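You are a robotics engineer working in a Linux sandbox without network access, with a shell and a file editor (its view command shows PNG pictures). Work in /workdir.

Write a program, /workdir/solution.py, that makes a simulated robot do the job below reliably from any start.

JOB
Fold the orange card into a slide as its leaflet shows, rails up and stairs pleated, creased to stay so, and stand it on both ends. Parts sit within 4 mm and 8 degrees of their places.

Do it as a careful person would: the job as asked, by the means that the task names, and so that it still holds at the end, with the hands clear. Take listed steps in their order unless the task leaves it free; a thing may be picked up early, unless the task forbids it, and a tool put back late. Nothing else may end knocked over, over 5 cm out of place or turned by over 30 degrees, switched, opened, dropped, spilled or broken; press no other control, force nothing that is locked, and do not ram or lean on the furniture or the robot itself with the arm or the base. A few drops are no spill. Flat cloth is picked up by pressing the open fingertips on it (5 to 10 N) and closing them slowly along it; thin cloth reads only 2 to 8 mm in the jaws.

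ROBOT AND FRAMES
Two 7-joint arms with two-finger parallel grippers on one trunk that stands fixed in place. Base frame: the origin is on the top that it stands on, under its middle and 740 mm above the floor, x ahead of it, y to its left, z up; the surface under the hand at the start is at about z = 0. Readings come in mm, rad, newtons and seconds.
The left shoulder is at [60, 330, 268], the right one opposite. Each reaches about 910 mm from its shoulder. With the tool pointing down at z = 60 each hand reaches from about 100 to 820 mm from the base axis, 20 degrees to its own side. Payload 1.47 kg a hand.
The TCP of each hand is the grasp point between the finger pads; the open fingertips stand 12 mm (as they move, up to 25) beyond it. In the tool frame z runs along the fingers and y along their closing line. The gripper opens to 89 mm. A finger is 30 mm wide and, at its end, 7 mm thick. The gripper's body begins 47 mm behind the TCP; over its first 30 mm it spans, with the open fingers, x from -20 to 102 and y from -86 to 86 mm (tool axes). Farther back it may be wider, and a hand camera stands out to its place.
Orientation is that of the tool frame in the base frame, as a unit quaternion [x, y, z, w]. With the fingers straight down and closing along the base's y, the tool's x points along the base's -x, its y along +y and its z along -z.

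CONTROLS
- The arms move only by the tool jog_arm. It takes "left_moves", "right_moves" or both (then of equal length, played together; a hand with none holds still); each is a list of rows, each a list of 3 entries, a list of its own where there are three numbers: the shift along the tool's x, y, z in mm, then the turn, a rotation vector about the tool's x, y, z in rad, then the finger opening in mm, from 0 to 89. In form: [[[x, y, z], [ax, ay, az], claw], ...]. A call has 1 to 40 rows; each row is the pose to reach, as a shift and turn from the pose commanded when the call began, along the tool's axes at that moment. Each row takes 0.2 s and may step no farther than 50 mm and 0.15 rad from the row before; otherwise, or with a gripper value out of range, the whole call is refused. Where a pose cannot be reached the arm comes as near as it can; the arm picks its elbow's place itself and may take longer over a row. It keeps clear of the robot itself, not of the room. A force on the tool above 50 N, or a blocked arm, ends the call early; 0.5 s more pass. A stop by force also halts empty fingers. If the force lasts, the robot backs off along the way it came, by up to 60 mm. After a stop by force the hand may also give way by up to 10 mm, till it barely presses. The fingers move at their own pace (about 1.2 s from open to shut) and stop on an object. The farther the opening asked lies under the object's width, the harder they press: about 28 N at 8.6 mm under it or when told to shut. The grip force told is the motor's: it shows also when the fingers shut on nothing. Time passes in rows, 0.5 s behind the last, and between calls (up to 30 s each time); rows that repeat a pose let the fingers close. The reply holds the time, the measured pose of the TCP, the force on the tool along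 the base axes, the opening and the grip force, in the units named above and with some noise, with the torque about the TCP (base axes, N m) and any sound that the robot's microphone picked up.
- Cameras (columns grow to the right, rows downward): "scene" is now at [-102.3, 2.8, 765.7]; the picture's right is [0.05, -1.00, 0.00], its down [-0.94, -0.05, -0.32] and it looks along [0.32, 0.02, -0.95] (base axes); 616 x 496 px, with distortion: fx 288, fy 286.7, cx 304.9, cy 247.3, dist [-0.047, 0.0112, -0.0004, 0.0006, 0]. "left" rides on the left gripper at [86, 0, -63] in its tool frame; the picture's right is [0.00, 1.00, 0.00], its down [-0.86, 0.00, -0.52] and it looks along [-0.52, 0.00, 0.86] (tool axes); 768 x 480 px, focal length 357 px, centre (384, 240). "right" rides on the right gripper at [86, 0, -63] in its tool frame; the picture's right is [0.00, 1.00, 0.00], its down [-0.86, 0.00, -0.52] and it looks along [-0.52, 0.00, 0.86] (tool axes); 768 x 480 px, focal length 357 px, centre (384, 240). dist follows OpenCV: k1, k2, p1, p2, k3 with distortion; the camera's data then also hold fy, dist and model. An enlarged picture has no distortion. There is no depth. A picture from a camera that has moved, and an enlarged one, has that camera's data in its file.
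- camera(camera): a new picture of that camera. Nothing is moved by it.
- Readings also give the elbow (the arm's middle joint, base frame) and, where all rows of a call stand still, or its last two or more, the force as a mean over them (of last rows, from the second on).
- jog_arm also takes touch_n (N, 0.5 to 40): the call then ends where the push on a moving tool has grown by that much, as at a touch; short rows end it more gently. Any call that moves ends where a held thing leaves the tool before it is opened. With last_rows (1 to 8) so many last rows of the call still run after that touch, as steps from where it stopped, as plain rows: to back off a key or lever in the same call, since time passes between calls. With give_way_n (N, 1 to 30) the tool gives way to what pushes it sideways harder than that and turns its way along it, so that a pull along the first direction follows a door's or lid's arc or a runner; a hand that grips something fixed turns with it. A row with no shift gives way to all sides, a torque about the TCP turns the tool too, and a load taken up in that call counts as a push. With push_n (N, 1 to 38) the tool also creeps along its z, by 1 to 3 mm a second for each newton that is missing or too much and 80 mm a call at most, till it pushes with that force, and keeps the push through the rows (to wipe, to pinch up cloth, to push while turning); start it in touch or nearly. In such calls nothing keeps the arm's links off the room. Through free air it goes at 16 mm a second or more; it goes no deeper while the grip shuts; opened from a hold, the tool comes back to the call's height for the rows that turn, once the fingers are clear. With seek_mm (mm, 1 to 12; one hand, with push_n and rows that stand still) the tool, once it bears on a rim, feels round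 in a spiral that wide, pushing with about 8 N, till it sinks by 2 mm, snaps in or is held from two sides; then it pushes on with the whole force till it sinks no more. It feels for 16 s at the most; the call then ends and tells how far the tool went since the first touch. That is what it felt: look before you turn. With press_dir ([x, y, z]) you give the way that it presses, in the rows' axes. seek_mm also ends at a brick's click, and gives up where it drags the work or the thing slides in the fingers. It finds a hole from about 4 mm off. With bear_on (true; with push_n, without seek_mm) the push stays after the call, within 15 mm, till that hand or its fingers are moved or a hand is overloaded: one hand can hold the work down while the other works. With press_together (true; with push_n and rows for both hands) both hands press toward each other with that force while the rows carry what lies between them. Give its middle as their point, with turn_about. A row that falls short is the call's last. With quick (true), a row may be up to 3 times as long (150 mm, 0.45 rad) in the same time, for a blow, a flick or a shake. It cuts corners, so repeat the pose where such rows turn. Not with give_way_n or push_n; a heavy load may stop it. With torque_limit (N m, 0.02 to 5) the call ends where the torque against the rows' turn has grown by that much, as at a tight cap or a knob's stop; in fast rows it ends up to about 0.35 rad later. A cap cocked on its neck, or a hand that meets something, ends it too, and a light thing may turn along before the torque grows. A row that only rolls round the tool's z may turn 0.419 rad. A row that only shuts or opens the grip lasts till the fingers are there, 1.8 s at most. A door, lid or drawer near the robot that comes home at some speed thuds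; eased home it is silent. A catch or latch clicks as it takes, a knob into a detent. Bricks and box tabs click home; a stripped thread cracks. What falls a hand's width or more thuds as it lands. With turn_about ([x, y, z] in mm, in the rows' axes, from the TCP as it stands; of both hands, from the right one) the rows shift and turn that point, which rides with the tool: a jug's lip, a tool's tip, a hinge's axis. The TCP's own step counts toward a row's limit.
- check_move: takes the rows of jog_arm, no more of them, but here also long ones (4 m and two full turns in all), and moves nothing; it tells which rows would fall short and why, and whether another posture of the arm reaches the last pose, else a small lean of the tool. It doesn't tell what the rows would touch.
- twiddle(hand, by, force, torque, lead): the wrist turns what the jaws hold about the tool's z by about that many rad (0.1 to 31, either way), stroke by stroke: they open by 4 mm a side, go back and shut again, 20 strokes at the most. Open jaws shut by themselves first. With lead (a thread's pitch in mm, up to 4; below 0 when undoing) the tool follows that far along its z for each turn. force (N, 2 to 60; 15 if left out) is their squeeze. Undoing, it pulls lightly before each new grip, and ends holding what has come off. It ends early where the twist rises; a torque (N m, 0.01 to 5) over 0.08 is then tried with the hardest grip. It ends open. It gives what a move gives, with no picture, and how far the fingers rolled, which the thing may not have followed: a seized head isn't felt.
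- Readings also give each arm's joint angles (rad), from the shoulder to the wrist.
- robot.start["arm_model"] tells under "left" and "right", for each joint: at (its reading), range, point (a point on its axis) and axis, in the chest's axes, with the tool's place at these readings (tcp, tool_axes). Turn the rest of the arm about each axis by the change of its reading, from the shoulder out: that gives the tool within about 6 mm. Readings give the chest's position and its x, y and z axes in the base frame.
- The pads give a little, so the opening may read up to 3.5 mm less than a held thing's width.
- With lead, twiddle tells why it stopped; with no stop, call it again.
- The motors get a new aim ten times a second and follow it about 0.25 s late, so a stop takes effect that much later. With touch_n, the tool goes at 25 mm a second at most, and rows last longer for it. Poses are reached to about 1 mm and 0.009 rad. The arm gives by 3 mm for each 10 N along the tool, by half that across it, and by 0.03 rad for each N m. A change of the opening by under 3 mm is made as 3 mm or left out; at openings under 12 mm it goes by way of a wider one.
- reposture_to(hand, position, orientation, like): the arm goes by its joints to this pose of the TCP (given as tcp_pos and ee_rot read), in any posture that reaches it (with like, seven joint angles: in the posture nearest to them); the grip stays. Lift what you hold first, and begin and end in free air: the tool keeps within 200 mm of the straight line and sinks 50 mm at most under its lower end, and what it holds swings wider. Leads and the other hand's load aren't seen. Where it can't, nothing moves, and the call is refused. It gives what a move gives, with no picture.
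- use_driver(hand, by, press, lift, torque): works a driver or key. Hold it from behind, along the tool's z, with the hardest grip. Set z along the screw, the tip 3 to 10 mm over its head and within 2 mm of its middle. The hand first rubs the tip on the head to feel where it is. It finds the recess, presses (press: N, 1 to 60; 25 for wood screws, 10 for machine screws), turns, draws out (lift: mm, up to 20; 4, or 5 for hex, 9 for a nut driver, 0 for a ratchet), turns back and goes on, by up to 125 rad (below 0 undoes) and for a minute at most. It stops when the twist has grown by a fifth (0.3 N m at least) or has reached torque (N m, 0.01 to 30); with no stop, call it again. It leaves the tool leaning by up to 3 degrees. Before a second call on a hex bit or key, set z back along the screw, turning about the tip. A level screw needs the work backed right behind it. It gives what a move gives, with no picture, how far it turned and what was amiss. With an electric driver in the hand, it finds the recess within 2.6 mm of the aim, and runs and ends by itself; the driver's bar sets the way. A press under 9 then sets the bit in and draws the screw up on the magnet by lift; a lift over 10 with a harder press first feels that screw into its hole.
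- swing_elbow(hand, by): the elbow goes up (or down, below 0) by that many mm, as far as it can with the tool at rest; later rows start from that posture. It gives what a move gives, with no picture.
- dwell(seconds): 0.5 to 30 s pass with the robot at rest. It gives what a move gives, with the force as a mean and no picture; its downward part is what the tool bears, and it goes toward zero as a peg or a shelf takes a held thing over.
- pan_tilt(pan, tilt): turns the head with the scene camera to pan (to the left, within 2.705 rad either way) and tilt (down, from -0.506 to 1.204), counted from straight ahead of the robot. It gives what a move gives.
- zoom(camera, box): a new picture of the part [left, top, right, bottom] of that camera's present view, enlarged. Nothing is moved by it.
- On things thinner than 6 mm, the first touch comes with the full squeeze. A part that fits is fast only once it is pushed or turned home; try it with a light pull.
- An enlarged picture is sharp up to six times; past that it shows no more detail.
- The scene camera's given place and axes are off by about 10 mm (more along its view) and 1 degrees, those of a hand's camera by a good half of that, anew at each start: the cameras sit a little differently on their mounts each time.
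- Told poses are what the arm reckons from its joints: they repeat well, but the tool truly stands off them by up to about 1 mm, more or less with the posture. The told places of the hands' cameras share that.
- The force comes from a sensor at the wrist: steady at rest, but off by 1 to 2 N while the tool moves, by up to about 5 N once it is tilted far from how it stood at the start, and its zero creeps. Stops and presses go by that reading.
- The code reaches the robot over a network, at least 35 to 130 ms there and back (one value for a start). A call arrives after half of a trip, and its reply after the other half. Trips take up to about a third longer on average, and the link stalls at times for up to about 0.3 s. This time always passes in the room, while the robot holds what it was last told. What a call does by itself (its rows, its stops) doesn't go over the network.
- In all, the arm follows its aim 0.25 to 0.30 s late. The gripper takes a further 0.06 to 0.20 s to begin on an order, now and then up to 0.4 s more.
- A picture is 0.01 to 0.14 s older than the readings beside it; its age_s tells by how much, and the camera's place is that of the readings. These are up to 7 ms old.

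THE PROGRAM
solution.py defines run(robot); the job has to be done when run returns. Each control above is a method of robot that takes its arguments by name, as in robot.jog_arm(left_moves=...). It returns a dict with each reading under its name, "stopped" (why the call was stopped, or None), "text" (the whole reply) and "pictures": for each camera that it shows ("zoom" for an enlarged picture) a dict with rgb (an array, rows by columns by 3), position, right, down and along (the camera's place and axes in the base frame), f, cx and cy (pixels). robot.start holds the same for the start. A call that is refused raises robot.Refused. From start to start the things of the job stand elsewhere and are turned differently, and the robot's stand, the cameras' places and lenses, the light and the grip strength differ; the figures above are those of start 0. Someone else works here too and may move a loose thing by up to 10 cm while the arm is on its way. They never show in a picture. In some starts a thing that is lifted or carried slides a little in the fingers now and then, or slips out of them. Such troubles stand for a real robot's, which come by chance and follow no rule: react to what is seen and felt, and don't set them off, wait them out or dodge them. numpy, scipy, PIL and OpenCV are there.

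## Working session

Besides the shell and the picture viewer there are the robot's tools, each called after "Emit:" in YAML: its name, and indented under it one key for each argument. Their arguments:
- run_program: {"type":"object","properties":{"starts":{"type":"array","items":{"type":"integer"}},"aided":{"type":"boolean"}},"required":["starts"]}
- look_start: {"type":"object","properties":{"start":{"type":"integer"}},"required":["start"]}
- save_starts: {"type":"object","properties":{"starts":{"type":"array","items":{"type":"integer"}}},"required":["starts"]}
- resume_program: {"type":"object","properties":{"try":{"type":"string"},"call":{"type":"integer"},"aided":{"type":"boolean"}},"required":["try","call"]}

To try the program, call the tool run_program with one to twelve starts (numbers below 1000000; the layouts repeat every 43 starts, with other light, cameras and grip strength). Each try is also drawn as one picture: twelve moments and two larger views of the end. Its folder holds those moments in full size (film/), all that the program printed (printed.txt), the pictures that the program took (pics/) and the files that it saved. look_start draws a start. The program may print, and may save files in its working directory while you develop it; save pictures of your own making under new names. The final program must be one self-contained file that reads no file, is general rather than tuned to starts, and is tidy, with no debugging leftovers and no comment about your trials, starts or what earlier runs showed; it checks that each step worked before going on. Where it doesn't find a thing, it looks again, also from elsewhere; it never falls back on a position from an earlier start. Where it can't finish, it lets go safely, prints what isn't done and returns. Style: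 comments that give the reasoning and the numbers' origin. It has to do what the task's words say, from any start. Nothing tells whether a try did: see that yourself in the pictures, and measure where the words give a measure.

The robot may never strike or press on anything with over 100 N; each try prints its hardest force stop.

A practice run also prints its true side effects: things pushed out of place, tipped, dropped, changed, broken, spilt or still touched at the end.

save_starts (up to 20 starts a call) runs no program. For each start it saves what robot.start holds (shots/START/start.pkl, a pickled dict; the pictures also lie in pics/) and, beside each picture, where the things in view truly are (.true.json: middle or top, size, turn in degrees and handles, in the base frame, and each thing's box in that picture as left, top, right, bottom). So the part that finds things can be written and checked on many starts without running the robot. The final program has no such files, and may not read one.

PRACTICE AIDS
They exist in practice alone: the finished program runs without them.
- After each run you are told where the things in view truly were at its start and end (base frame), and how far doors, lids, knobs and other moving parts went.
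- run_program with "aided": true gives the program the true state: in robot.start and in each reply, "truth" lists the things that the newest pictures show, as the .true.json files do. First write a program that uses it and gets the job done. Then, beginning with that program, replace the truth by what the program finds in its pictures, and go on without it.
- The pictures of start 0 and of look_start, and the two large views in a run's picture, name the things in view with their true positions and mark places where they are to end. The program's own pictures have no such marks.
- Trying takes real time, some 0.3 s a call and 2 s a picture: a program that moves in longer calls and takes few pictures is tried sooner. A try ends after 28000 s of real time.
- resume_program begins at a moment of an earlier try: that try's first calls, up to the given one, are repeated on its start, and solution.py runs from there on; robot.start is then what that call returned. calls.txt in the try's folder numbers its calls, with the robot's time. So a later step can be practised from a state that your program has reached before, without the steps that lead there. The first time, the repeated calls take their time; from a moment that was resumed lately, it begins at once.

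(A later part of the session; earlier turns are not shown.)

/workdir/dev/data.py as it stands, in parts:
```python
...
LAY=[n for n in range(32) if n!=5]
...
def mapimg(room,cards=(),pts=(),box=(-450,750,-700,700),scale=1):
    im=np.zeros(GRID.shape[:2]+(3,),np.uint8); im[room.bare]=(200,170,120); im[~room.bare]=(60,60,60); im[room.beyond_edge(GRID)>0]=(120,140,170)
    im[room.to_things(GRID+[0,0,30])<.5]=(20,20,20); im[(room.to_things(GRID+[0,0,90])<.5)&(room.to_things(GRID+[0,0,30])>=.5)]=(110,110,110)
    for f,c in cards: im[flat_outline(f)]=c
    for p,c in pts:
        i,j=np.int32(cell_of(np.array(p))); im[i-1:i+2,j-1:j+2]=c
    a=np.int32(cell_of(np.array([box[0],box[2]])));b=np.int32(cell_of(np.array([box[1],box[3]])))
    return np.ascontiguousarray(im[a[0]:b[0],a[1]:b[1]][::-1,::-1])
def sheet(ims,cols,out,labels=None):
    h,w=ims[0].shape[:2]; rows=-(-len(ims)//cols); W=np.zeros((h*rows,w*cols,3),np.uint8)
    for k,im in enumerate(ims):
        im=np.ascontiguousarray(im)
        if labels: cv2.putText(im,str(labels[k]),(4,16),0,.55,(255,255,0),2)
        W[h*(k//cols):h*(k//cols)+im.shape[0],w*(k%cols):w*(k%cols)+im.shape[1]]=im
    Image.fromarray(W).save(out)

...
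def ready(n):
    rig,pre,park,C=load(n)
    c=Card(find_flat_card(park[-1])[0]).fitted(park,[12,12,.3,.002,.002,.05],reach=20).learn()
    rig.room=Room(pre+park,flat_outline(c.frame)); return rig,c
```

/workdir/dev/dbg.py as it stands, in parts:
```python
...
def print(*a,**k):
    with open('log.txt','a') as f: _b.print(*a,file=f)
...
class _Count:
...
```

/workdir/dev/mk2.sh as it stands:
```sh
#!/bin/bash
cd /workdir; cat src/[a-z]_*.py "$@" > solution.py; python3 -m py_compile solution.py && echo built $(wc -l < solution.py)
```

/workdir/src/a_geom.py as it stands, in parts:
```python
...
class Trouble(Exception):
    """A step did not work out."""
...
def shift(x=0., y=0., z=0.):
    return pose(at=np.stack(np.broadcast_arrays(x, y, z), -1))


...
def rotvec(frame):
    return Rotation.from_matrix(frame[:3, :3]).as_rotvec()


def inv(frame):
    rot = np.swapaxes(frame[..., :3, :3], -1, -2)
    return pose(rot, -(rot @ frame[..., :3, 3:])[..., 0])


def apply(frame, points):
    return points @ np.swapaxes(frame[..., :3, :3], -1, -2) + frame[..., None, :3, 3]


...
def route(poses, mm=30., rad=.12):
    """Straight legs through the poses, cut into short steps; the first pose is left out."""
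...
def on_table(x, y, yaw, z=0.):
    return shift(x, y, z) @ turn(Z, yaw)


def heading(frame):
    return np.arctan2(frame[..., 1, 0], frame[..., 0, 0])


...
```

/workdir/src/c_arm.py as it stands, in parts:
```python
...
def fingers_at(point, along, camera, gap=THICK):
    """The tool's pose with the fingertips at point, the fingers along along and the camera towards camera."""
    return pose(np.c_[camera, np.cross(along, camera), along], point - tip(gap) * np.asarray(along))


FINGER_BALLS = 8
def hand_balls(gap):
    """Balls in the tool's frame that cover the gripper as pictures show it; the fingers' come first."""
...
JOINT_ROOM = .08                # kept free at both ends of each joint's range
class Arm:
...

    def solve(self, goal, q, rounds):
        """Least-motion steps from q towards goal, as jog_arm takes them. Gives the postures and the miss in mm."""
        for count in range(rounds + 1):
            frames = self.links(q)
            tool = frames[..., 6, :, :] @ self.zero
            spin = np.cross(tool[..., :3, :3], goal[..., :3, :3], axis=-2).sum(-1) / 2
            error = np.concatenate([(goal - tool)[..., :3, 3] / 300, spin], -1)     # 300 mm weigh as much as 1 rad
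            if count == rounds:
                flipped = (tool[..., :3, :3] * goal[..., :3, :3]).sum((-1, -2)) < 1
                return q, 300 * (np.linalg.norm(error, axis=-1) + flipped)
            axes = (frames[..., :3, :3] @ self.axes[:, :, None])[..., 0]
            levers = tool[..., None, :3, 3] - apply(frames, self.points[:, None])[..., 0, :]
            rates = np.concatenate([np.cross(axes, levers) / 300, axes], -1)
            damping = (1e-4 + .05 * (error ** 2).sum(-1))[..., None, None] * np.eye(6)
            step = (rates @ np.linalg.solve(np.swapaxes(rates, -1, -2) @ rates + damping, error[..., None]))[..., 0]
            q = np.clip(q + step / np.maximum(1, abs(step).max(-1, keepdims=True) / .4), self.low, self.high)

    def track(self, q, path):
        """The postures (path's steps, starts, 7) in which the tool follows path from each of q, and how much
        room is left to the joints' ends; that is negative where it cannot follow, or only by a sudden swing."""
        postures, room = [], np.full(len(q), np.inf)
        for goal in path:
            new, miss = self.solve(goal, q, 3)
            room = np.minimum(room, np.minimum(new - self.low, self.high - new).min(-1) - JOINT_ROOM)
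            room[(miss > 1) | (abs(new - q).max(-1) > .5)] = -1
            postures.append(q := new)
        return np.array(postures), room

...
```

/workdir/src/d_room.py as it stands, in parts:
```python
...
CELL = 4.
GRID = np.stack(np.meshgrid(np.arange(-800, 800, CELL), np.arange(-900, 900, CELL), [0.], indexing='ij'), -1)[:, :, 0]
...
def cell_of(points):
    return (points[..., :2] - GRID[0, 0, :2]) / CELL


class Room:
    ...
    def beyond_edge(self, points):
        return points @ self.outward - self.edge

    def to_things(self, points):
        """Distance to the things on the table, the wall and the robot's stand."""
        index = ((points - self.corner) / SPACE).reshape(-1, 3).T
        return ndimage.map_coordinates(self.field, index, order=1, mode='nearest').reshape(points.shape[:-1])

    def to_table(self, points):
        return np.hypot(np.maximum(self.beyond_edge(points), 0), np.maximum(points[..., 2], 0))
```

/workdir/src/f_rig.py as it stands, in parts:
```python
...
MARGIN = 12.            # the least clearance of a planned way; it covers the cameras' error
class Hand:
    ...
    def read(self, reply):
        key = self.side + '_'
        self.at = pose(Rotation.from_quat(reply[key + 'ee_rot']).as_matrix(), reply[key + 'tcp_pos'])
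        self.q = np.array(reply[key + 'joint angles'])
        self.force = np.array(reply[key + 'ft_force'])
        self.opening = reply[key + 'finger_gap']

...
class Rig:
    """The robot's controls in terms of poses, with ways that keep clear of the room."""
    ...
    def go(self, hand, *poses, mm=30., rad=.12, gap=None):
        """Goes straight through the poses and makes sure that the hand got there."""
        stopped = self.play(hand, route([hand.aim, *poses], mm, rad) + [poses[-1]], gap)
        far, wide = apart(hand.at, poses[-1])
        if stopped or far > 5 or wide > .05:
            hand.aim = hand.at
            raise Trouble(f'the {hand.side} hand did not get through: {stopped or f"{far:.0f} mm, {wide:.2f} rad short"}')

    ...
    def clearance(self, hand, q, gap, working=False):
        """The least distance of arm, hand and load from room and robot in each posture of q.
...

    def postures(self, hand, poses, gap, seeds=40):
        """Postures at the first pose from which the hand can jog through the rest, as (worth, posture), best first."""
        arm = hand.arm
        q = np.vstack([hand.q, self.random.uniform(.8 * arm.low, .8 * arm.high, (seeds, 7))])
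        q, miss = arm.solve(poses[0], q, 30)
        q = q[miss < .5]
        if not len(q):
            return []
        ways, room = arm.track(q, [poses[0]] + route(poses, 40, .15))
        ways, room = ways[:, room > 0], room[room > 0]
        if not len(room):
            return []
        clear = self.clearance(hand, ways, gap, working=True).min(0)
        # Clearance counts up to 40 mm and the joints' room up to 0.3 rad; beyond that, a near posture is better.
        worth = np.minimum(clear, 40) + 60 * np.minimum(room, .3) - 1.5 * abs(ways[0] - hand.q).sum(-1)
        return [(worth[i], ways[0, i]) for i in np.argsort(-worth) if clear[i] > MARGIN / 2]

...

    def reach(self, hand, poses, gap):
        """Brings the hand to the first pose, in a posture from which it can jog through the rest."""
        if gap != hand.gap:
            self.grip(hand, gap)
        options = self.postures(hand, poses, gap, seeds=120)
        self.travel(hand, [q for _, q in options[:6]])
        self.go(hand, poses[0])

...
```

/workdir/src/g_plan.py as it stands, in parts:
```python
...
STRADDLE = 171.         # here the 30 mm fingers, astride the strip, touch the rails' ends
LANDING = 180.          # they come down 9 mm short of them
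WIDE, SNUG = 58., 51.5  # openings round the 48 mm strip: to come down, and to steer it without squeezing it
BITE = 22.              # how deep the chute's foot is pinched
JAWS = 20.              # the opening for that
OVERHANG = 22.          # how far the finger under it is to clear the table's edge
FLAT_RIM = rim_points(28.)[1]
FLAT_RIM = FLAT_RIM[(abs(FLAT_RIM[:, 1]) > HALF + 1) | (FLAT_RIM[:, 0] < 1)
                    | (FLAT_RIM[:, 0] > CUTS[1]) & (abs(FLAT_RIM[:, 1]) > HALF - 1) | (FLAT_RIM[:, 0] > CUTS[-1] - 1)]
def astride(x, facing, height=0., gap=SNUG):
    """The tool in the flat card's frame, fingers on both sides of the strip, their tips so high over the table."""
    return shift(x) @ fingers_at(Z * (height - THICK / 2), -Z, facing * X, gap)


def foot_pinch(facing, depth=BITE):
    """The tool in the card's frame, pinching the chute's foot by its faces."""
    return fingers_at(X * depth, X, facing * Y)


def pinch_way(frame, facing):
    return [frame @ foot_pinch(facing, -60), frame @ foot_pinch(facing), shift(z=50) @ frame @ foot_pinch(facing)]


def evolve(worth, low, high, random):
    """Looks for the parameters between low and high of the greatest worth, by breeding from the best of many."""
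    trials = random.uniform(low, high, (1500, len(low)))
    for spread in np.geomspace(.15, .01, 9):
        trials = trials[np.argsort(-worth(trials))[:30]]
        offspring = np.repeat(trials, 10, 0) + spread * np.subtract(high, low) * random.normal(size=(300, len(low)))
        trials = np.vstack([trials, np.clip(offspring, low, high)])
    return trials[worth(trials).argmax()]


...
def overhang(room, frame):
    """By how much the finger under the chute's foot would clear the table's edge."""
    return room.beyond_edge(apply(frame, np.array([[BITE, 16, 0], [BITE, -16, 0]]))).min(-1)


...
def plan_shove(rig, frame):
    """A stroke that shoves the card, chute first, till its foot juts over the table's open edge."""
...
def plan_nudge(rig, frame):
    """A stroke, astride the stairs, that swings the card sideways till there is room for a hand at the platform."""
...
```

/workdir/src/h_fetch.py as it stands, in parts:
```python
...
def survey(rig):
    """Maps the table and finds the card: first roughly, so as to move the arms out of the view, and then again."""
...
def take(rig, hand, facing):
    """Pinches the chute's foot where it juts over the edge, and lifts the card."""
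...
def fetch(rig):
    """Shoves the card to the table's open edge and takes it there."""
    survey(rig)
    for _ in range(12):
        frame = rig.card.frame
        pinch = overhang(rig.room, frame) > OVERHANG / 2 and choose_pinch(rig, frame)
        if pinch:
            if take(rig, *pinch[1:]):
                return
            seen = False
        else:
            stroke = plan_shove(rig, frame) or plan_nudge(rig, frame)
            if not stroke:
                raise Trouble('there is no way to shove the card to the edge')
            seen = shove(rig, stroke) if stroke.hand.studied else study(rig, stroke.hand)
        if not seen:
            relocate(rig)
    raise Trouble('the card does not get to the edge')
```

View /workdir/pics/reach.png

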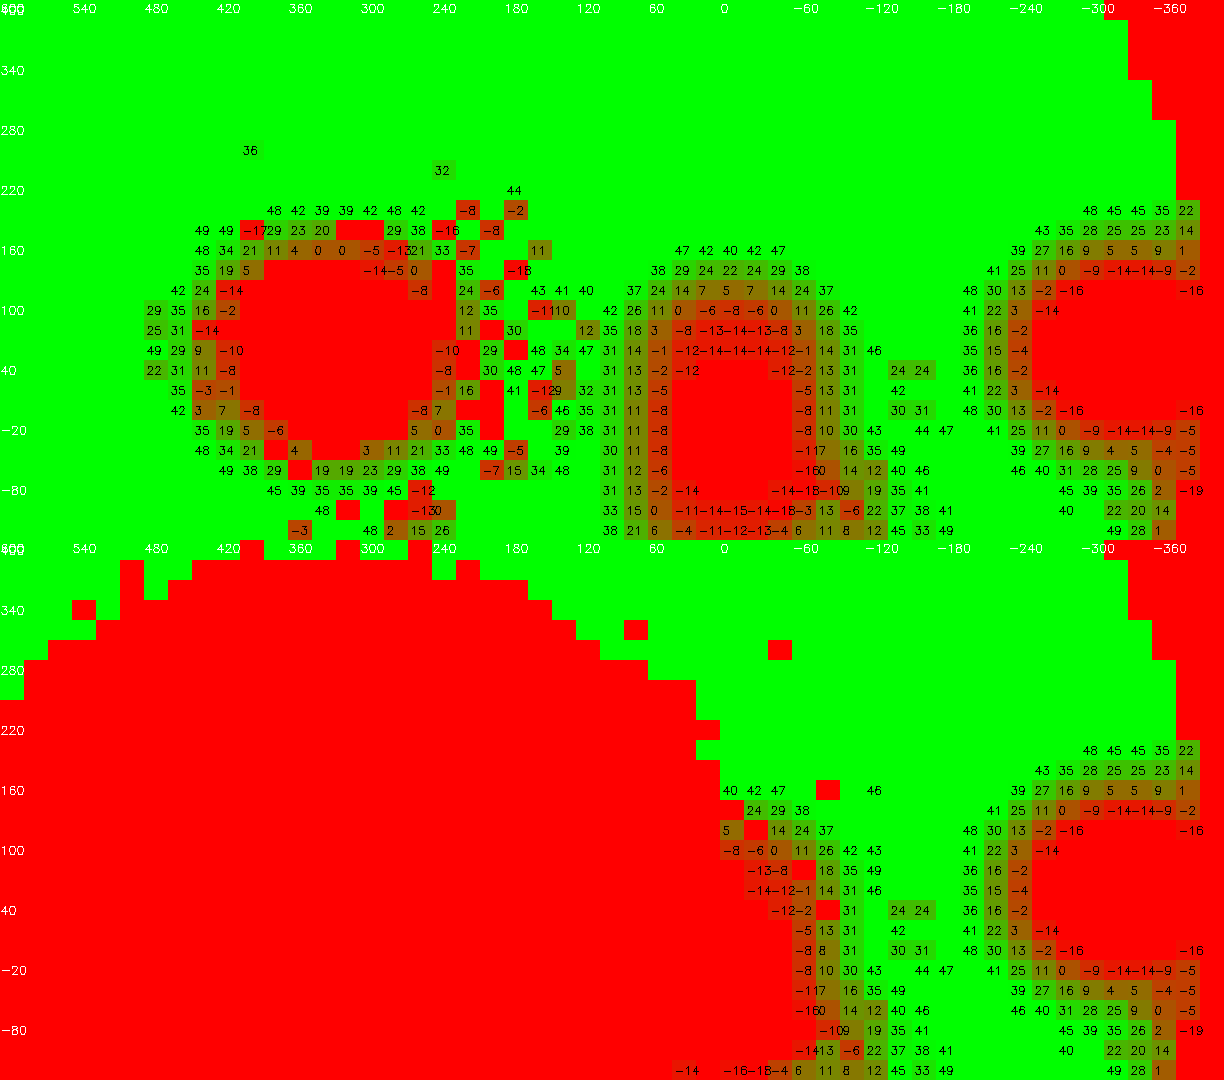

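```bash
cd /workdir; cp src/g_plan.py dev/g_plan_v1.py.txt; python3 - <<'E'
s=open('src/g_plan.py').read()
a=s.index("def evolve(")
head=s[:a].replace("WIDE, SNUG = 58., 51.5 ","WIDE, SNUG = 58., 50.  ")
body='''def overhang(room, frames):
    """By how much the finger under the chute's foot would clear the table's edge."""
    return room.beyond_edge(apply(frames, np.array([[BITE, 16, 0], [BITE, -16, 0]]))).min(-1)


def hand_room(room, tools, gap):
    """How clear the gripper is, in each of the poses, of things and of the table."""
    balls = hand_balls(gap)
    centres = apply(tools, balls[:, :3])
    return np.minimum((room.to_things(centres) - balls[:, 3]).min(-1),
                      (room.to_table(centres) - balls[:, 3])[..., FINGER_BALLS:].min(-1))


def choose_pinch(rig, frame):
    """The hand and the side for its camera with which the chute's foot is best pinched where it is, if any."""
    options = []
    for hand, facing in itertools.product(rig.hands, (1, -1)):
        way = pinch_way(frame, facing)
        if hand_room(rig.room, way[1], JAWS) > MARGIN / 2:
            options += [(worth, hand, facing) for worth, _ in rig.postures(hand, way, JAWS)[:1]]
    return max(options, key=lambda option: option[0], default=None)


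REACH_STEP = 5          # cells of the table's map to a cell of a map of reach


def reach_map(rig, hand):
    """For each spot of the table, how clear the arm can stay with its fingers standing there."""
    arm, spots = hand.arm, GRID[::REACH_STEP, ::REACH_STEP]
    near = np.linalg.norm((spots - arm.points[0])[..., :2], axis=-1) < 700
    near &= (rig.room.to_things(spots) > 5) & (rig.room.beyond_edge(spots) < 0)
    cells, worth, postures = np.argwhere(near), np.full(near.shape, -20.), np.zeros(near.shape + (7,))
    for turn_ in range(24):
        # Every other try starts from what is best at a spot close by, so good postures spread.
        lent = tuple(np.clip(cells + rig.random.integers(-2, 3, cells.shape), 0, np.array(near.shape) - 1).T)
        q = np.where(turn_ % 2, postures[lent] + rig.random.normal(0, .1, (len(cells), 7)), arm.seeds(len(cells), rig.random))
        q, miss = arm.solve(on_table(*spots[near].T[:2], heading(arm.tool(q))) @ fingers_at(0 * Z, -Z, X, SNUG), q, 16)
        new = np.minimum(rig.clearance(hand, q, SNUG, working=True), 150 * arm.room(q)[:, :6].min(-1))
        better = (miss < 1) & (new > worth[near])
        worth[tuple(cells[better].T)], postures[tuple(cells[better].T)] = new[better], q[better]
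    return worth


class Stroke:
    """The card's frames along one stroke, and the place on it where the fingers are astride."""

    def __init__(self, hand, facing, place, frames):
        self.hand, self.facing, self.place, self.frames = hand, facing, place, frames

    def landing(self, height, frame=None):
        frame = self.frames[0] if frame is None else frame
        return frame @ astride(max(self.place, LANDING), self.facing, height, WIDE)

    def tools(self):
        return self.frames @ astride(self.place, self.facing)

    def way(self):
        return [self.landing(120), self.landing(0), *self.tools(), shift(z=120) @ self.tools()[-1]]


PLACES = (STRADDLE, 225., 275., 326.)
STEP, SPIN = 12., np.radians(4)     # the moves of the search, and the size of its cells
RELAY = 400.                        # a new stroke weighs as much as so many mm of way


def plan_strokes(rig, frame, reach):
    """The cheapest strokes that bring the chute's foot out over the open edge, by a search through small moves.

    Fingers astride the strip can move it sideways and turn it, and at the rails' ends push it chute first; they cannot
    pull it. Ways count for more where they are tight. A state is the card's frame and the way it is taken (its mode)."""
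    room = rig.room
    modes = list(itertools.product(range(2), (1, -1), PLACES))
    hands, _, places = np.transpose(modes)
    tools = np.array([astride(place, facing) for _, facing, place in modes])
    free = len(modes)       # the mode between strokes
    moves = []              # for each mode: the next mode, the change of the card's frame and the cost
    for mode, place in enumerate(places):
        steps = [step for step in itertools.product((0, -STEP)[:1 + int(place == STRADDLE)], (0, STEP, -STEP), (0, SPIN, -SPIN))]
        moves.append([(mode if any(step) else free, shift(place) @ on_table(*step) @ shift(-place),
                       np.linalg.norm(np.multiply(step, (1, 1, STEP / SPIN)))) for step in steps])
    moves.append([(mode, np.eye(4), RELAY) for mode in range(free)])
    moves = [[np.array(column) for column in zip(*options)] for options in moves]
    least = min(MARGIN / 2, room.to_things(apply(frame, FLAT_RIM)).min() - 1)

    def cells_of(frames, mode):
        middle = (frames @ shift(STRADDLE))[:, :3, 3]
        index = np.c_[cell_of(middle) * CELL / STEP, heading(frames) % (2 * np.pi) / SPIN, mode]
        return np.ravel_multi_index(index.astype(int).T, shape, mode='clip')

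    def tightness(frames, mode):
        """What a mm of way costs in each state; inf where it cannot be."""
        tool = frames @ tools[mode]
        arm = ndimage.map_coordinates(reach, [hands[mode], *cell_of(tool[:, :3, 3]).T / REACH_STEP], order=1, cval=-20)
        own, card = np.minimum(hand_room(room, tool, WIDE), arm), room.to_things(apply(frames, FLAT_RIM)).min(-1)
        inland = -np.maximum(room.beyond_edge(tool[:, :3, 3]), room.beyond_edge((frames @ shift(STRADDLE))[:, :3, 3]))
        cost = 1 + (np.maximum(35 - own, 0) / 10) ** 2 + (np.maximum(35 - card, 0) / 10) ** 2
        return np.where((own > MARGIN) & (card > least) & (inland > 45), cost, np.inf)

    shape = (*(np.array(GRID.shape[:2]) * CELL / STEP).astype(int) + 1, round(2 * np.pi / SPIN), free + 1)
    closed, passed, count = np.zeros(np.prod(shape), bool), [], 0
    frames, mode, cost, parent = frame[None], np.array([free]), np.zeros(1), np.array([-1])
    while len(cost):
        bound = cost + 1.5 * np.maximum(OVERHANG - overhang(room, frames), 0)
        now = np.flatnonzero(bound < bound.min() + 4 * STEP)
        now = now[np.argsort(bound[now])]
        later = np.setdiff1d(np.arange(len(cost)), now, True)
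        cells, first = np.unique(cells_of(frames[now], mode[now]), return_index=True)
        now = now[first[~closed[cells]]]
        closed[cells] = True
        rate = np.where(mode[now] == free, 1, tightness(frames[now], mode[now] % free))
        now, rate = now[rate < np.inf], rate[rate < np.inf]
        passed.append((frames[now], mode[now], parent[now]))
        number, count = count + np.arange(len(now)), count + len(now)
        done = np.flatnonzero((overhang(room, frames[now]) > OVERHANG) & (places[mode[now] % free] == STRADDLE) & (mode[now] < free))
        for i in done[np.argsort(cost[now[done]])]:
            if max(hand_room(room, frames[now[i]] @ foot_pinch(facing), JAWS) for facing in (1, -1)) > 2 * MARGIN \\
                    and choose_pinch(rig, frames[now[i]]):
                frames, mode, parent = (np.concatenate(column) for column in zip(*passed))
                chain = [number[i]]
                while parent[chain[-1]] >= 0:
                    chain.append(parent[chain[-1]])
                print('   nodes', count, 'cost', cost[now[i]].round())
                return [Stroke(rig.hands[modes[m][0]], *modes[m][1:], frames[list(part)])
                        for m, part in itertools.groupby(chain[::-1], lambda k: mode[k]) if m < free]
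        parts = [(frames[later], mode[later], cost[later], parent[later])]
        for m in np.unique(mode[now]):
            (to, change, price), own = moves[m], mode[now] == m
            new = ((frames[now[own], None] @ change).reshape(-1, 4, 4), np.tile(to, own.sum()),
                   (cost[now[own], None] + np.outer(rate[own], price)).ravel(), np.repeat(number[own], len(to)))
            parts.append([column[~closed[cells_of(*new[:2])]] for column in new])
        frames, mode, cost, parent = (np.concatenate(column) for column in zip(*parts))
    return []


'''
open('src/g_plan.py','w').write(head+body)
s=open('src/c_arm.py').read()
s=s.replace('''    def solve(self, goal, q, rounds):''','''    def seeds(self, count, random):
        return random.uniform(self.low + .3, self.high - .3, (count, 7))

    def room(self, q):
        """How far each joint may still go."""
        return np.minimum(q - self.low, self.high - q) - JOINT_ROOM

    def solve(self, goal, q, rounds):''')
s=s.replace("np.minimum(room, np.minimum(new - self.low, self.high - new).min(-1) - JOINT_ROOM)","np.minimum(room, self.room(new).min(-1))")
open('src/c_arm.py','w').write(s)
s=open('src/f_rig.py').read()
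s=s.replace("self.random.uniform(.8 * arm.low, .8 * arm.high, (seeds, 7))","arm.seeds(seeds, self.random)")
open('src/f_rig.py','w').write(s)
E
cat > dev/t_plan.py <<'E'
exec(open('/workdir/dev/data.py').read())
ims=[]; L=[int(a) for a in sys.argv[2:]] or LAY
for n in L:
    rig,c=ready(n); t=time.time(); F=c.frame; cards=[(F,(255,120,0))]; pts=[]; txt=''
    reach=np.array([reach_map(rig,h) for h in rig.hands]); t1=time.time()
    S=plan_strokes(rig,F,reach); t2=time.time()
    for s in S:
        F=s.frames[-1]; cards.append((F,(255,255,0) if s is S[-1] else (0,255,0))); W=np.array(s.way()); pts+=[(p,(255,0,0) if s.hand.sign>0 else (0,0,255)) for p in W[:,:3,3]]
        txt+=' %s%+d u%.0f n%d hand %.0f card %.0f post %.0f;'%(s.hand.side[0],s.facing,s.place,len(s.frames),hand_room(rig.room,W,SNUG).min(),rig.room.to_things(apply(s.frames,FLAT_RIM)).min(),max([-99]+[w for w,_ in rig.postures(s.hand,s.way(),SNUG,200)]))
    if S: p=choose_pinch(rig,F); txt+=' pinch %s'%(p and (round(p[0]),p[1].side,p[2]),)
    print(n,txt,'t %.0f %.0f'%(t1-t,t2-t1),flush=True)
    ims.append(mapimg(rig.room,cards,pts,box=(-250,650,-520,520)))
sheet(ims,6,sys.argv[1],L)
E
OMP_NUM_THREADS=1 timeout 550 python3 dev/t_plan.py pics/plan.png 3 1 2
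```

```text
   nodes 7782 cost 1019.0
3  r+1 u171 n27 hand 30 card 11 post -99; pinch (49, 'left', 1) t 5 0
   nodes 11318 cost 1523.0
1  r+1 u326 n6 hand 16 card 19 post -99; l+1 u171 n34 hand 32 card 32 post -99; pinch (51, 'left', 1) t 6 1
   nodes 13802 cost 2373.0
2  r+1 u326 n2 hand 22 card 18 post 7; l+1 u171 n39 hand 10 card 19 post -99; pinch (50, 'left', 1) t 5 1
```

```bash
cd /workdir; cat > dev/t_post.py <<'E'
exec(open('/workdir/dev/data.py').read())
n=int(sys.argv[1]); rig,c=ready(n)
reach=np.array([reach_map(rig,h) for h in rig.hands]); S=plan_strokes(rig,c.frame,reach)
for s in S:
    hand=s.hand; arm=hand.arm; poses=s.way(); print(hand.side,s.facing,s.place); print(np.c_[s.tools()[:,:2,3],np.degrees(heading(s.frames))][::3].round().tolist())
    q,miss=arm.solve(poses[0],arm.seeds(400,rig.random),30); q=q[miss<.5]; print('seeds',len(q))
    path=[poses[0]]+route(poses,40,.15); alive=np.ones(len(q),bool)
    for k,g in enumerate(path):
        new,miss=arm.solve(g,q,3); r=arm.room(new); cl=rig.clearance(hand,new,SNUG,True)
        a=alive&((miss>1)|(abs(new-q).max(-1)>.5)); b=alive&~a&(r.min(-1)<0); d=alive&~a&~b&(cl<6); alive&=~(a|b|d); q=new
        if (a|b|d).any(): print(k,g[:3,3].round(),'miss',a.sum(),'limit',np.bincount(r[b].argmin(-1),minlength=7),'clear',d.sum(),'alive',alive.sum(),'best',cl[alive].max().round() if alive.any() else None)
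E
OMP_NUM_THREADS=1 python3 dev/t_post.py 3; OMP_NUM_THREADS=1 python3 dev/t_post.py 1
```

```text
   nodes 7782 cost 1019.0
right 1 171.0
[[141.0, -117.0, -92.0], [151.0, -80.0, -80.0], [157.0, -53.0, -68.0], [173.0, -5.0, -56.0], [176.0, 29.0, -44.0], [163.0, 71.0, -32.0], [143.0, 109.0, -20.0], [108.0, 119.0, -8.0], [74.0, 134.0, -4.0]]
seeds 179
0 [ 140. -126.  141.] miss 0 limit [ 6 22  3  0 13  8 10] clear 36 alive 81 best 56.0
1 [ 140. -126.  101.] miss 2 limit [0 0 0 0 1 0 0] clear 5 alive 73 best 56.0
2 [ 140. -126.   61.] miss 8 limit [ 0  0  0 21  3  0  0] clear 17 alive 24 best 56.0
3 [ 140. -126.   21.] miss 7 limit [0 0 0 4 0 0 0] clear 2 alive 11 best 56.0
6 [141. -93.  23.] miss 0 limit [0 0 0 0 0 0 2] clear 0 alive 9 best 43.0
7 [151. -80.  23.] miss 1 limit [1 0 0 0 0 0 2] clear 0 alive 5 best 44.0
8 [149. -68.  23.] miss 0 limit [0 0 0 0 0 0 1] clear 0 alive 4 best 36.0
9 [149. -68.  23.] miss 0 limit [0 0 0 0 0 0 1] clear 0 alive 3 best 33.0
11 [163. -37.  23.] miss 1 limit [0 0 0 0 0 0 0] clear 0 alive 2 best 38.0
16 [176.  29.  23.] miss 0 limit [0 0 0 0 0 0 0] clear 1 alive 1 best 28.0
22 [143. 109.  23.] miss 0 limit [0 0 0 0 0 0 0] clear 1 alive 0 best None
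   nodes 11318 cost 1523.0
right 1 326.0
[[-2.0, -165.0, -124.0], [27.0, -186.0, -132.0]]
seeds 162
0 [  -2. -165.  141.] miss 0 limit [12 18 10  7  5  7  3] clear 84 alive 16 best 64.0
1 [  -2. -165.  101.] miss 0 limit [0 0 0 3 0 0 0] clear 0 alive 13 best 64.0
2 [  -2. -165.   61.] miss 0 limit [1 0 0 0 1 0 0] clear 0 alive 11 best 64.0
3 [  -2. -165.   21.] miss 7 limit [3 0 0 0 0 0 0] clear 0 alive 1 best 47.0
8 [  36. -194.   23.] miss 0 limit [1 0 0 0 0 0 0] clear 0 alive 0 best None
left 1 171.0
[[156.0, -95.0, -136.0], [172.0, -78.0, -124.0], [185.0, -57.0, -112.0], [188.0, -46.0, -100.0], [192.0, -10.0, -88.0], [200.0, 28.0, -76.0], [189.0, 62.0, -64.0], [161.0, 87.0, -52.0], [144.0, 104.0, -40.0], [115.0, 125.0, -28.0], [83.0, 141.0, -24.0], [44.0, 142.0, -16.0]]
seeds 182
0 [ 150. -102.  141.] miss 0 limit [7 3 9 0 4 8 1] clear 42 alive 108 best 26.0
1 [ 150. -102.  101.] miss 0 limit [0 0 0 0 0 0 0] clear 5 alive 103 best 48.0
2 [ 150. -102.   61.] miss 0 limit [0 0 0 0 0 0 0] clear 4 alive 99 best 38.0
3 [ 150. -102.   21.] miss 0 limit [0 0 0 0 0 0 0] clear 6 alive 93 best 36.0
8 [179. -68.  23.] miss 0 limit [0 0 0 0 0 0 0] clear 2 alive 91 best 40.0
9 [185. -57.  23.] miss 0 limit [0 0 0 0 0 0 0] clear 1 alive 90 best 41.0
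12 [185. -57.  23.] miss 0 limit [0 0 1 0 0 0 0] clear 0 alive 89 best 42.0
22 [189.  62.  23.] miss 0 limit [5 0 0 0 0 0 0] clear 0 alive 84 best 46.0
23 [184.  73.  23.] miss 0 limit [10  0  0  0  0  0  0] clear 0 alive 74 best 46.0
25 [161.  87.  23.] miss 0 limit [0 0 0 0 0 0 0] clear 12 alive 62 best 35.0
27 [153.  95.  23.] miss 0 limit [0 0 0 0 0 0 0] clear 2 alive 60 best 35.0
28 [144. 104.  23.] miss 0 limit [0 0 0 0 0 0 0] clear 2 alive 58 best 35.0
29 [135. 112.  23.] miss 0 limit [ 0  0  0 14  0  0  0] clear 4 alive 40 best 35.0
30 [126. 119.  23.] miss 0 limit [ 0  0  0 28  0  0  0] clear 9 alive 3 best 35.0
31 [115. 125.  23.] miss 0 limit [0 0 0 3 0 0 0] clear 0 alive 0 best None
```

```bash
cd /workdir; cp src/g_plan.py dev/g_plan_v2.py.txt; python3 - <<'E'
s=open('src/g_plan.py').read()
a=s.index("REACH_STEP = 5")
body='''class Stroke:
    """One go of a hand: the place where its fingers are astride, the card's frames, and a posture to begin in."""

    def __init__(self, hand, facing, place, frames, posture):
        self.hand, self.facing, self.place, self.frames, self.posture = hand, facing, place, frames, posture

    def landing(self, height, frame=None):
        frame = self.frames[0] if frame is None else frame
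        return frame @ astride(max(self.place, LANDING), self.facing, height, WIDE)

    def tools(self):
        return self.frames @ astride(self.place, self.facing)

    def way(self):
        return [self.landing(ABOVE), self.landing(0), *self.tools(), shift(z=ABOVE) @ self.tools()[-1]]


ABOVE = 100.                            # a stroke begins and ends so high over the card
PLACES = (STRADDLE, 225., 275., 326.)   # where the fingers may be astride
STEP, SPIN = 12., np.radians(4)         # the moves of the search, and the size of its cells
RELAY = 400.                            # a further stroke weighs as much as so many mm of way
LIFTED = -1
STATE = np.dtype([('frame', float, (4, 4)), ('mode', int), ('q', float, 7), ('cost', float), ('parent', int)])


class Search:
    """A best-first search for strokes that bring the chute's foot out over the open edge.

    Fingers astride the strip can move it sideways and turn it, and at the rails' ends push it chute first; they cannot
    pull it. Between mast, arm and leaflet only few postures get through, so a state holds the arm's posture besides
    the card's frame and the mode (hand, side of the camera, place). Between strokes the mode is LIFTED."""

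    def __init__(self, rig, frame):
        self.rig, self.room, self.seen = rig, rig.room, set()
        self.modes = list(itertools.product(rig.hands, (1, -1), PLACES))
        self.signs, self.places = np.transpose([(hand.sign, place) for hand, _, place in self.modes])
        self.tools = np.array([astride(place, facing) for _, facing, place in self.modes])
        # The card may start out closer to something than it is to come later.
        self.least = min(MARGIN / 2, self.room.to_things(apply(frame, FLAT_RIM)).min() - 1)
        self.start = np.array([(frame, LIFTED, np.zeros(7), 0, -1)], STATE)

    def keys(self, states):
        """A number for each state's cell. Cells between strokes are three times as coarse, and ignore the posture."""
        frames, down = states['frame'], (states['mode'] != LIFTED)[:, None]
        spot = np.c_[(frames @ shift(STRADDLE))[:, :2, 3] / STEP, heading(frames) / SPIN] / np.where(down, 1, 3)
        cells = np.c_[spot, states['mode'], down * states['q'][:, :5:2] / 1.5, overhang(self.room, frames) > OVERHANG]
        return np.floor(cells).astype(int) @ np.cumprod([1, 256, 256, 128, 32, 8, 8, 8])

    def unseen(self, states):
        """The cheapest state of each cell that the search has not been in."""
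        states = states[np.argsort(states['cost'])]
        keys, first = np.unique(self.keys(states), return_index=True)
        return states[first[[key not in self.seen for key in keys.tolist()]]]

    def follow(self, states, heights, rounds=3):
        """Takes the arms through the heights over each state, and gives the least room that they have on the way."""
        clear = np.full(len(states), np.inf)
        for hand, height in itertools.product(self.rig.hands, heights):
            own = (self.signs[states['mode']] == hand.sign) & (clear > MARGIN)
            tools = shift(z=height) @ states['frame'][own] @ self.tools[states['mode'][own]]
            q, miss = hand.arm.solve(tools, states['q'][own], rounds)
            follows = (miss < 1) & (abs(q - states['q'][own]).max(-1) < (.4 if rounds == 3 else 7))
            room = np.minimum(self.rig.clearance(hand, q, WIDE, working=True), MARGIN + 100 * hand.arm.room(q).min(-1) - 3)
            clear[own], states['q'][own] = np.minimum(clear[own], follows * room), q
        return clear

    def possible(self, states):
        """Those states in which card and gripper have room and the table is under the fingers and the card's middle."""
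        frames, tools = states['frame'], states['frame'] @ self.tools[states['mode']]
        inland = -np.maximum(self.room.beyond_edge(tools[:, :3, 3]), self.room.beyond_edge((frames @ shift(STRADDLE))[:, :3, 3]))
        return states[(self.room.to_things(apply(frames, FLAT_RIM)).min(-1) > self.least) & (inland > 45)
                      & (hand_room(self.room, tools, WIDE) > MARGIN)]

    def priced(self, states, clear, length):
        """Those states that the arm can take. Their way counts for more where less than 35 mm are free."""
        card = self.room.to_things(apply(states['frame'], FLAT_RIM)).min(-1)
        states['cost'] += length * ((np.maximum(35 - np.array([clear, card]), 0) / 10) ** 2).sum(0)
        return states[clear > MARGIN]

    def landings(self, states, seeds=24):
        states = np.repeat(states, len(self.modes))
        states['mode'], states['cost'] = np.arange(len(states)) % len(self.modes), states['cost'] + RELAY
        states = np.repeat(self.possible(states), seeds)
        states['q'] = self.rig.hands[0].arm.seeds(len(states), self.rig.random)
        states = states[self.follow(states, [ABOVE], 20) > MARGIN]
        return self.priced(states, self.follow(states, np.linspace(ABOVE, 0, 4)), 4 * STEP)

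    def moves(self, states):
        steps = np.array(list(itertools.product((0, -1), (0, 1, -1), (0, 1, -1)))[1:])
        states, steps = np.repeat(states, len(steps)), np.tile(steps, (len(states), 1))
        place = self.places[states['mode']]
        states['frame'] = states['frame'] @ shift(place) @ on_table(*(steps * (STEP, STEP, SPIN)).T) @ shift(-place)
        states['cost'] += STEP * np.linalg.norm(steps, axis=1)
        states = self.possible(self.unseen(states[(steps[:, 0] == 0) | (place == STRADDLE)]))
        return self.priced(states, self.follow(states, [0]), STEP)

    def lifts(self, states):
        lifted = states.copy()
        lifted['mode'] = LIFTED
        new = [key not in self.seen for key in self.keys(lifted).tolist()]
        return lifted[new][self.follow(states[new], np.linspace(0, ABOVE, 4)[1:]) > MARGIN]

    def strokes(self):
        """The strokes of the cheapest plan; none if there is no plan."""
        waiting, passed = self.start, []
        while len(waiting):
            missing = np.maximum(OVERHANG - overhang(self.room, waiting['frame']), 0)
            # Overrating what is still to go makes the search much shorter, and its plans little longer.
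            bound = waiting['cost'] + 3 * missing + RELAY * ((waiting['mode'] == LIFTED) & (missing > 0))
            due = bound < bound.min() + 5 * STEP
            now, waiting, missing = waiting[due], waiting[~due], missing[due]
            passed.append(now.copy())
            now['parent'], lifted = sum(map(len, passed)) - len(now) + np.arange(len(now)), now['mode'] == LIFTED
            for state in now[lifted & (missing == 0)]:
                if choose_pinch(self.rig, state['frame'], 2 * MARGIN):
                    print('   nodes', sum(map(len, passed)), 'hubs', sum((p['mode'] < 0).sum() for p in passed), 'cost', state['cost'].round())
                    return self.traced(np.concatenate(passed), state['parent'])
            new = self.unseen(np.concatenate([self.landings(now[lifted]), self.moves(now[~lifted]), self.lifts(now[~lifted])]))
            self.seen.update(self.keys(new).tolist())
            waiting = np.concatenate([waiting, new])
        return []

    def traced(self, states, last):
        chain = [last]
        while states['parent'][chain[-1]] >= 0:
            chain.append(states['parent'][chain[-1]])
        parts = [states[list(part)] for _, part in itertools.groupby(chain[::-1], lambda k: states['mode'][k])]
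        return [Stroke(*self.modes[part['mode'][0]], part['frame'], part['q'][0]) for part in parts[1::2]]


'''
s=s[:a]+body
s=s.replace("def choose_pinch(rig, frame):","def choose_pinch(rig, frame, margin=MARGIN / 2):").replace("if hand_room(rig.room, way[1], JAWS) > MARGIN / 2:","if hand_room(rig.room, way[1], JAWS) > margin:")
open('src/g_plan.py','w').write(s)
s=open('src/f_rig.py').read()
s=s.replace("def postures(self, hand, poses, gap, seeds=40):","def postures(self, hand, poses, gap, seeds=40, like=None):")
s=s.replace("np.vstack([hand.q, arm.seeds(seeds, self.random)])","np.vstack([hand.q if like is None else like, arm.seeds(seeds, self.random)])")
s=s.replace("def reach(self, hand, poses, gap):","def reach(self, hand, poses, gap, like=None):").replace("self.postures(hand, poses, gap, seeds=120)","self.postures(hand, poses, gap, 120, like)")
open('src/f_rig.py','w').write(s)
s=open('dev/t_plan.py').read()
s=s.replace("reach=np.array([reach_map(rig,h) for h in rig.hands]); t1","t1").replace("plan_strokes(rig,F,reach)","Search(rig,F).strokes()").replace("SNUG,200)","SNUG,100,s.posture)")
open('dev/t_plan.py','w').write(s)
E
OMP_NUM_THREADS=1 timeout 550 python3 dev/t_plan.py pics/plan.png 3 1 2
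```

```text
   nodes 7394 hubs 19 cost 1711.0
3  l-1 u171 n7 hand 27 card 11 post 29; r-1 u171 n22 hand 25 card 30 post 26; pinch (46, 'left', 1) t 0 4
   nodes 27815 hubs 56 cost 2510.0
1  l+1 u275 n9 hand 27 card 19 post 33; r-1 u171 n38 hand 15 card 25 post 7; r+1 u171 n5 hand 28 card 41 post 24; pinch (50, 'left', 1) t 0 16
2  t 0 0
```

```bash
cd /workdir; export OMP_NUM_THREADS=1; (timeout 560 python3 dev/t_plan.py pics/planA.png 0 4 6 7 8 9 10 11 12 13 14 15 16 17 > /tmp/a.txt 2>&1 &  timeout 560 python3 dev/t_plan.py pics/planB.png 18 19 20 21 22 23 24 25 26 27 28 29 30 31 > /tmp/b.txt 2>&1; wait); cat /tmp/a.txt /tmp/b.txt | paste -sd'\n' | sed 's/   nodes/n/' | cut -c1-230
```

```text
n 8255 hubs 2 cost 1236.0
0  r+1 u171 n26 hand 17 card 22 post 10; pinch (50, 'left', 1) t 0 3
n 132130 hubs 325 cost 2903.0
4  l-1 u326 n5 hand 55 card 15 post 45; l+1 u171 n23 hand 19 card 21 post 1; l+1 u171 n12 hand 19 card 43 post -1; pinch (49, 'left', -1) t 0 76
6  t 0 0
n 72084 hubs 331 cost 9803.0
7  l+1 u225 n4 hand 16 card 14 post 25; l-1 u225 n6 hand 24 card 24 post 14; l-1 u171 n8 hand 13 card 33 post 14; l+1 u275 n55 hand 15 card 6 post 23; r+1 u326 n35 hand 23 card 6 post 13; l+1 u275 n4 hand 18 card 35 post 27; r-1 u
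8  t 0 0
n 346 hubs 3 cost 728.0
9  r+1 u275 n15 hand 16 card 45 post 25; pinch (42, 'right', -1) t 0 0
n 16270 hubs 60 cost 2537.0
10  r+1 u171 n5 hand 28 card 9 post 13; r-1 u171 n14 hand 22 card 11 post -99; pinch (46, 'left', -1) t 0 8
11  t 0 0
12  t 0 33
n 14853 hubs 33 cost 3043.0
13  l+1 u275 n3 hand 22 card 6 post 20; l+1 u225 n10 hand 24 card 36 post 31; r+1 u171 n29 hand 18 card 16 post 11; pinch (49, 'left', -1) t 0 8
n 3838 hubs 5 cost 1299.0
14  l+1 u171 n30 hand 17 card 30 post 5; pinch (50, 'right', -1) t 0 2
15  t 0 0
16  t 0 4
n 6945 hubs 2 cost 1148.0
17  r+1 u171 n26 hand 27 card 25 post 7; pinch (51, 'left', 1) t 0 2
18  t 0 0
n 765 hubs 5 cost 1057.0
19  r+1 u326 n8 hand 31 card 28 post 34; l-1 u171 n8 hand 44 card 15 post 49; pinch (44, 'right', -1) t 0 1
n 2802 hubs 3 cost 925.0
20  r+1 u171 n24 hand 26 card 39 post 16; pinch (50, 'left', 1) t 0 2
n 74032 hubs 360 cost 7782.0
21  l-1 u171 n3 hand 40 card 30 post 35; l+1 u171 n13 hand 15 card 6 post 21; l-1 u171 n6 hand 31 card 6 post 36; r+1 u171 n27 hand 27 card 7 post 25; l+1 u171 n33 hand 29 card 6 post 21; l-1 u171 n5 hand 31 card 29 post 25; pinch
n 26418 hubs 30 cost 1740.0
22  r-1 u225 n4 hand 63 card 18 post 33; l-1 u171 n33 hand 30 card 18 post 24; pinch (50, 'left', 1) t 0 10
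n 2877 hubs 5 cost 914.0
23  l+1 u171 n21 hand 23 card 25 post 19; pinch (51, 'right', -1) t 0 1
n 575948 hubs 1153 cost 10179.0
24  r+1 u171 n5 hand 37 card 27 post 24; l+1 u225 n18 hand 17 card 7 post 22; l+1 u225 n4 hand 25 card 8 post 33; r-1 u275 n16 hand 23 card 7 post -5; r-1 u171 n11 hand 28 card 25 post 20; r+1 u171 n57 hand 19 card 16 post -5; r-1
n 41 hubs 3 cost 906.0
25  l+1 u275 n9 hand 27 card 14 post 8; pinch (45, 'right', -1) t 0 0
n 223 hubs 2 cost 770.0
26  l+1 u225 n16 hand 29 card 28 post 21; pinch (51, 'left', 1) t 0 1
n 15645 hubs 59 cost 2142.0
27  r+1 u171 n29 hand 14 card 10 post 6; pinch (51, 'left', 1) t 0 6
n 5179 hubs 42 cost 1470.0
28  l+1 u171 n19 hand 26 card 29 post 1; l+1 u171 n10 hand 26 card 38 post 24; pinch (45, 'right', 1) t 0 3
29  t 0 0
30  t 0 0
31  t 0 4
```

```bash
cd /workdir; export OMP_NUM_THREADS=1; cat > dev/t_dbg.py <<'E'
exec(open('/workdir/dev/data.py').read())
for n in map(int,sys.argv[1:]):
    rig,c=ready(n); s=Search(rig,c.frame); L=s.landings(s.start.copy(),100)
    print(n,'least %.1f'%s.least,'room',hand_room(rig.room,c.frame@s.tools[:8],WIDE).round(),'land',np.bincount(L['mode'],minlength=16),'moves',np.bincount(s.moves(L.copy())['mode'],minlength=16))
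E
python3 dev/t_dbg.py 2 6 8 11 15 18 29 30 31 16 12
```

```text
2 least 6.0 room [  4. -20.  -5.  30.   4. -20.  -5.  11.] land [0 0 0 0 0 0 0 0 0 0 0 0 0 0 0 0] moves [0 0 0 0 0 0 0 0 0 0 0 0 0 0 0 0]
6 least 6.0 room [ -8. -33. -17.   8. -14. -33. -17. -24.] land [0 0 0 0 0 0 0 0 0 0 0 0 0 0 0 0] moves [0 0 0 0 0 0 0 0 0 0 0 0 0 0 0 0]
8 least 6.0 room [-18.  11.  14. -25. -18. -11.   8.  16.] land [0 0 0 0 0 0 0 0 0 0 0 0 0 0 0 0] moves [0 0 0 0 0 0 0 0 0 0 0 0 0 0 0 0]
11 least 6.0 room [  8.  -0.  -9. -17.   8.  -0.  -9. -17.] land [0 0 0 0 0 0 0 0 0 0 0 0 0 0 0 0] moves [0 0 0 0 0 0 0 0 0 0 0 0 0 0 0 0]
15 least 6.0 room [  1.   5. -29. -29.   1.   5.  -4. -26.] land [0 0 0 0 0 0 0 0 0 0 0 0 0 0 0 0] moves [0 0 0 0 0 0 0 0 0 0 0 0 0 0 0 0]
18 least 6.0 room [ 27.  -1. -29. -29.  45.  -1. -20. -26.] land [3 0 0 0 2 0 0 0 0 0 0 0 0 0 0 0] moves [13  0  0  0 13  0  0  0  0  0  0  0  0  0  0  0]
29 least 6.0 room [-31.  -1.  33. -13. -31.  -5.  -5.  31.] land [0 0 0 0 0 0 0 0 0 0 0 0 0 0 0 2] moves [0 0 0 0 0 0 0 0 0 0 0 0 0 0 0 5]
30 least 6.0 room [-20. -21. -20.  -3. -20. -21. -20.  -3.] land [0 0 0 0 0 0 0 0 0 0 0 0 0 0 0 0] moves [0 0 0 0 0 0 0 0 0 0 0 0 0 0 0 0]
31 least 6.0 room [-12.  23.  23.  -1. -12.   0.  19.  25.] land [ 0 16  0  0  0  0  0  0  0  1  0  0  0  0  0  2] moves [ 0 12  0  0  0  0  0  0  0  3  0  0  0  0  0  8]
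16 least 6.0 room [-33. -28.  -4.  34. -33. -28. -25.  -8.] land [ 0  0  0 12  0  0  0  0  0  0  0  0  0  0  0  0] moves [0 0 0 6 0 0 0 0 0 0 0 0 0 0 0 0]
12 least 6.0 room [23. 20. 19. 17. 23. 20. 19. 17.] land [19  8  0  0  0  2  0  0 18  0  1  0 14  0  0  0] moves [ 52  10   0   0   0   7   0   0 107   0   4   0  66   0   0   0]
```

```bash
cd /workdir
python3 - <<'E'
s=open('src/h_fetch.py').read()
s=s.replace("""            stroke = plan_shove(rig, frame) or plan_nudge(rig, frame)
            if not stroke:
                raise Trouble('there is no way to shove the card to the edge')
""","""            strokes = Search(rig, frame).strokes()
            if not strokes:
                raise Trouble('there is no way to shove the card to the edge')
            stroke = strokes[0]
""")
open('src/h_fetch.py','w').write(s)
E
cat > dev/r3.py <<'E'
@_guard
def run(robot):
    rig=Rig(_Count(robot)); survey(rig); hand=rig.hands[0]; rig.card=None
    def tool(x,y,yaw,gap=WIDE,z=8): return on_table(x,y,yaw,z)@fingers_at(0*Z,-Z,X,gap)
    def probe(poses,gap=WIDE):
        steps=[inv(hand.aim)@g for g in poses]
        r=robot.check_move(left_moves=[[s[:3,3].tolist(),rotvec(s).tolist(),gap] for s in steps]); return r
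    rig.reach(hand,[tool(190,-20,np.pi/2,z=60),tool(190,-20,np.pi/2)],WIDE); print(hand.q)
    r=probe([tool(x,0,np.pi/2) for x in range(190,60,-10)]); print({k:v for k,v in r.items() if k not in('pictures','truth')})
    r=probe([tool(190,0,np.pi/2),tool(60,0,np.pi/2)]); print(r['text'])
E
dev/mk2.sh dev/dbg.py dev/r3.py
```

```text
built 1549
```

Emit:
run_program:
  starts: [3]

```text
start 3: the program ran to its end; ended at 45 s after 29 calls; force stops 0; side effects: none; picture: runs/046_start3/film.png
truly, at the start (base frame, mm): orange card slide middle [144.0, -26.0, 1.0], turned -92.0 degrees; slide leaflet middle [467.0, -60.0, 133.0], turned -82.0 degrees; orange card slide far rail middle [177.0, -28.0, 1.0], turned to 0.0 degrees (shut 92.0, open 0.0); orange card slide lower tread middle [136.0, -248.0, 1.0], turned to -0.0 degrees (shut 94.0, open 0.0); orange card slide bottom riser middle [135.0, -276.0, 1.0], turned to -0.0 degrees (shut -94.0, open 0.0); orange card slide middle riser middle [137.0, -220.0, 1.0], turned to -0.0 degrees (shut -94.0, open 0.0); orange card slide upper tread middle [138.0, -192.0, 1.0], turned to -0.0 degrees (shut 94.0, open 0.0); orange card slide near rail middle [112.0, -26.0, 1.0], turned to 0.0 degrees (shut 92.0, open 0.0); orange card slide top riser middle [139.0, -164.0, 1.0], turned to -0.0 degrees (shut -94.0, open 0.0); orange card slide platform middle [141.0, -128.0, 1.0], turned to -0.0 degrees (shut -42.0, open 0.0)
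truly, at the end (base frame, mm): orange card slide middle [144.0, -26.0, 1.0], turned -92.0 degrees; orange card slide far rail middle [177.0, -28.0, 1.0], turned to 0.0 degrees (shut 92.0, open 0.0); orange card slide near rail middle [112.0, -26.0, 1.0], turned to 0.0 degrees (shut 92.0, open 0.0); orange card slide platform middle [141.0, -128.0, 1.0], turned to -0.0 degrees (shut -42.0, open 0.0); orange card slide top riser middle [139.0, -164.0, 1.0], turned to -0.0 degrees (shut -94.0, open 0.0); orange card slide upper tread middle [138.0, -192.0, 1.0], turned to -0.0 degrees (shut 94.0, open 0.0); orange card slide middle riser middle [137.0, -220.0, 1.0], turned to -0.0 degrees (shut -94.0, open 0.0); orange card slide lower tread middle [136.0, -248.0, 1.0], turned to -0.0 degrees (shut 94.0, open 0.0); slide leaflet middle [467.0, -60.0, 133.0], turned -82.0 degrees; orange card slide bottom riser middle [135.0, -276.0, 1.0], turned to -0.0 degrees (shut -94.0, open 0.0); water chute middle [438.0, -667.0, 48.0], turned -90.0 degrees; tower staircase middle [275.0, -600.0, 35.0], turned -90.0 degrees; slide tower middle [275.0, -680.0, 41.0], turned -90.0 degrees; beaded lane line middle [375.0, -675.0, 23.0], turned -90.0 degrees
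truly, parts that move: orange card slide far rail turns from 92 (shut) to 0 (open) degrees: 0 at the start, 0 to 0 on the way, 0 at the end; orange card slide lower tread turns from 94 (shut) to 0 (open) degrees: -0 at the start, -0 to -0 on the way, -0 at the end; orange card slide bottom riser turns from -94 (shut) to 0 (open) degrees: -0 at the start, -0 to -0 on the way, -0 at the end; orange card slide middle riser turns from -94 (shut) to 0 (open) degrees: -0 at the start, -0 to -0 on the way, -0 at the end; orange card slide upper tread turns from 94 (shut) to 0 (open) degrees: -0 at the start, -0 to -0 on the way, -0 at the end; orange card slide near rail turns from 92 (shut) to 0 (open) degrees: 0 at the start, 0 to 0 on the way, 0 at the end; orange card slide top riser turns from -94 (shut) to 0 (open) degrees: -0 at the start, -0 to -0 on the way, -0 at the end; orange card slide platform turns from -42 (shut) to 0 (open) degrees: -0 at the start, -0 to -0 on the way, -0 at the end
```

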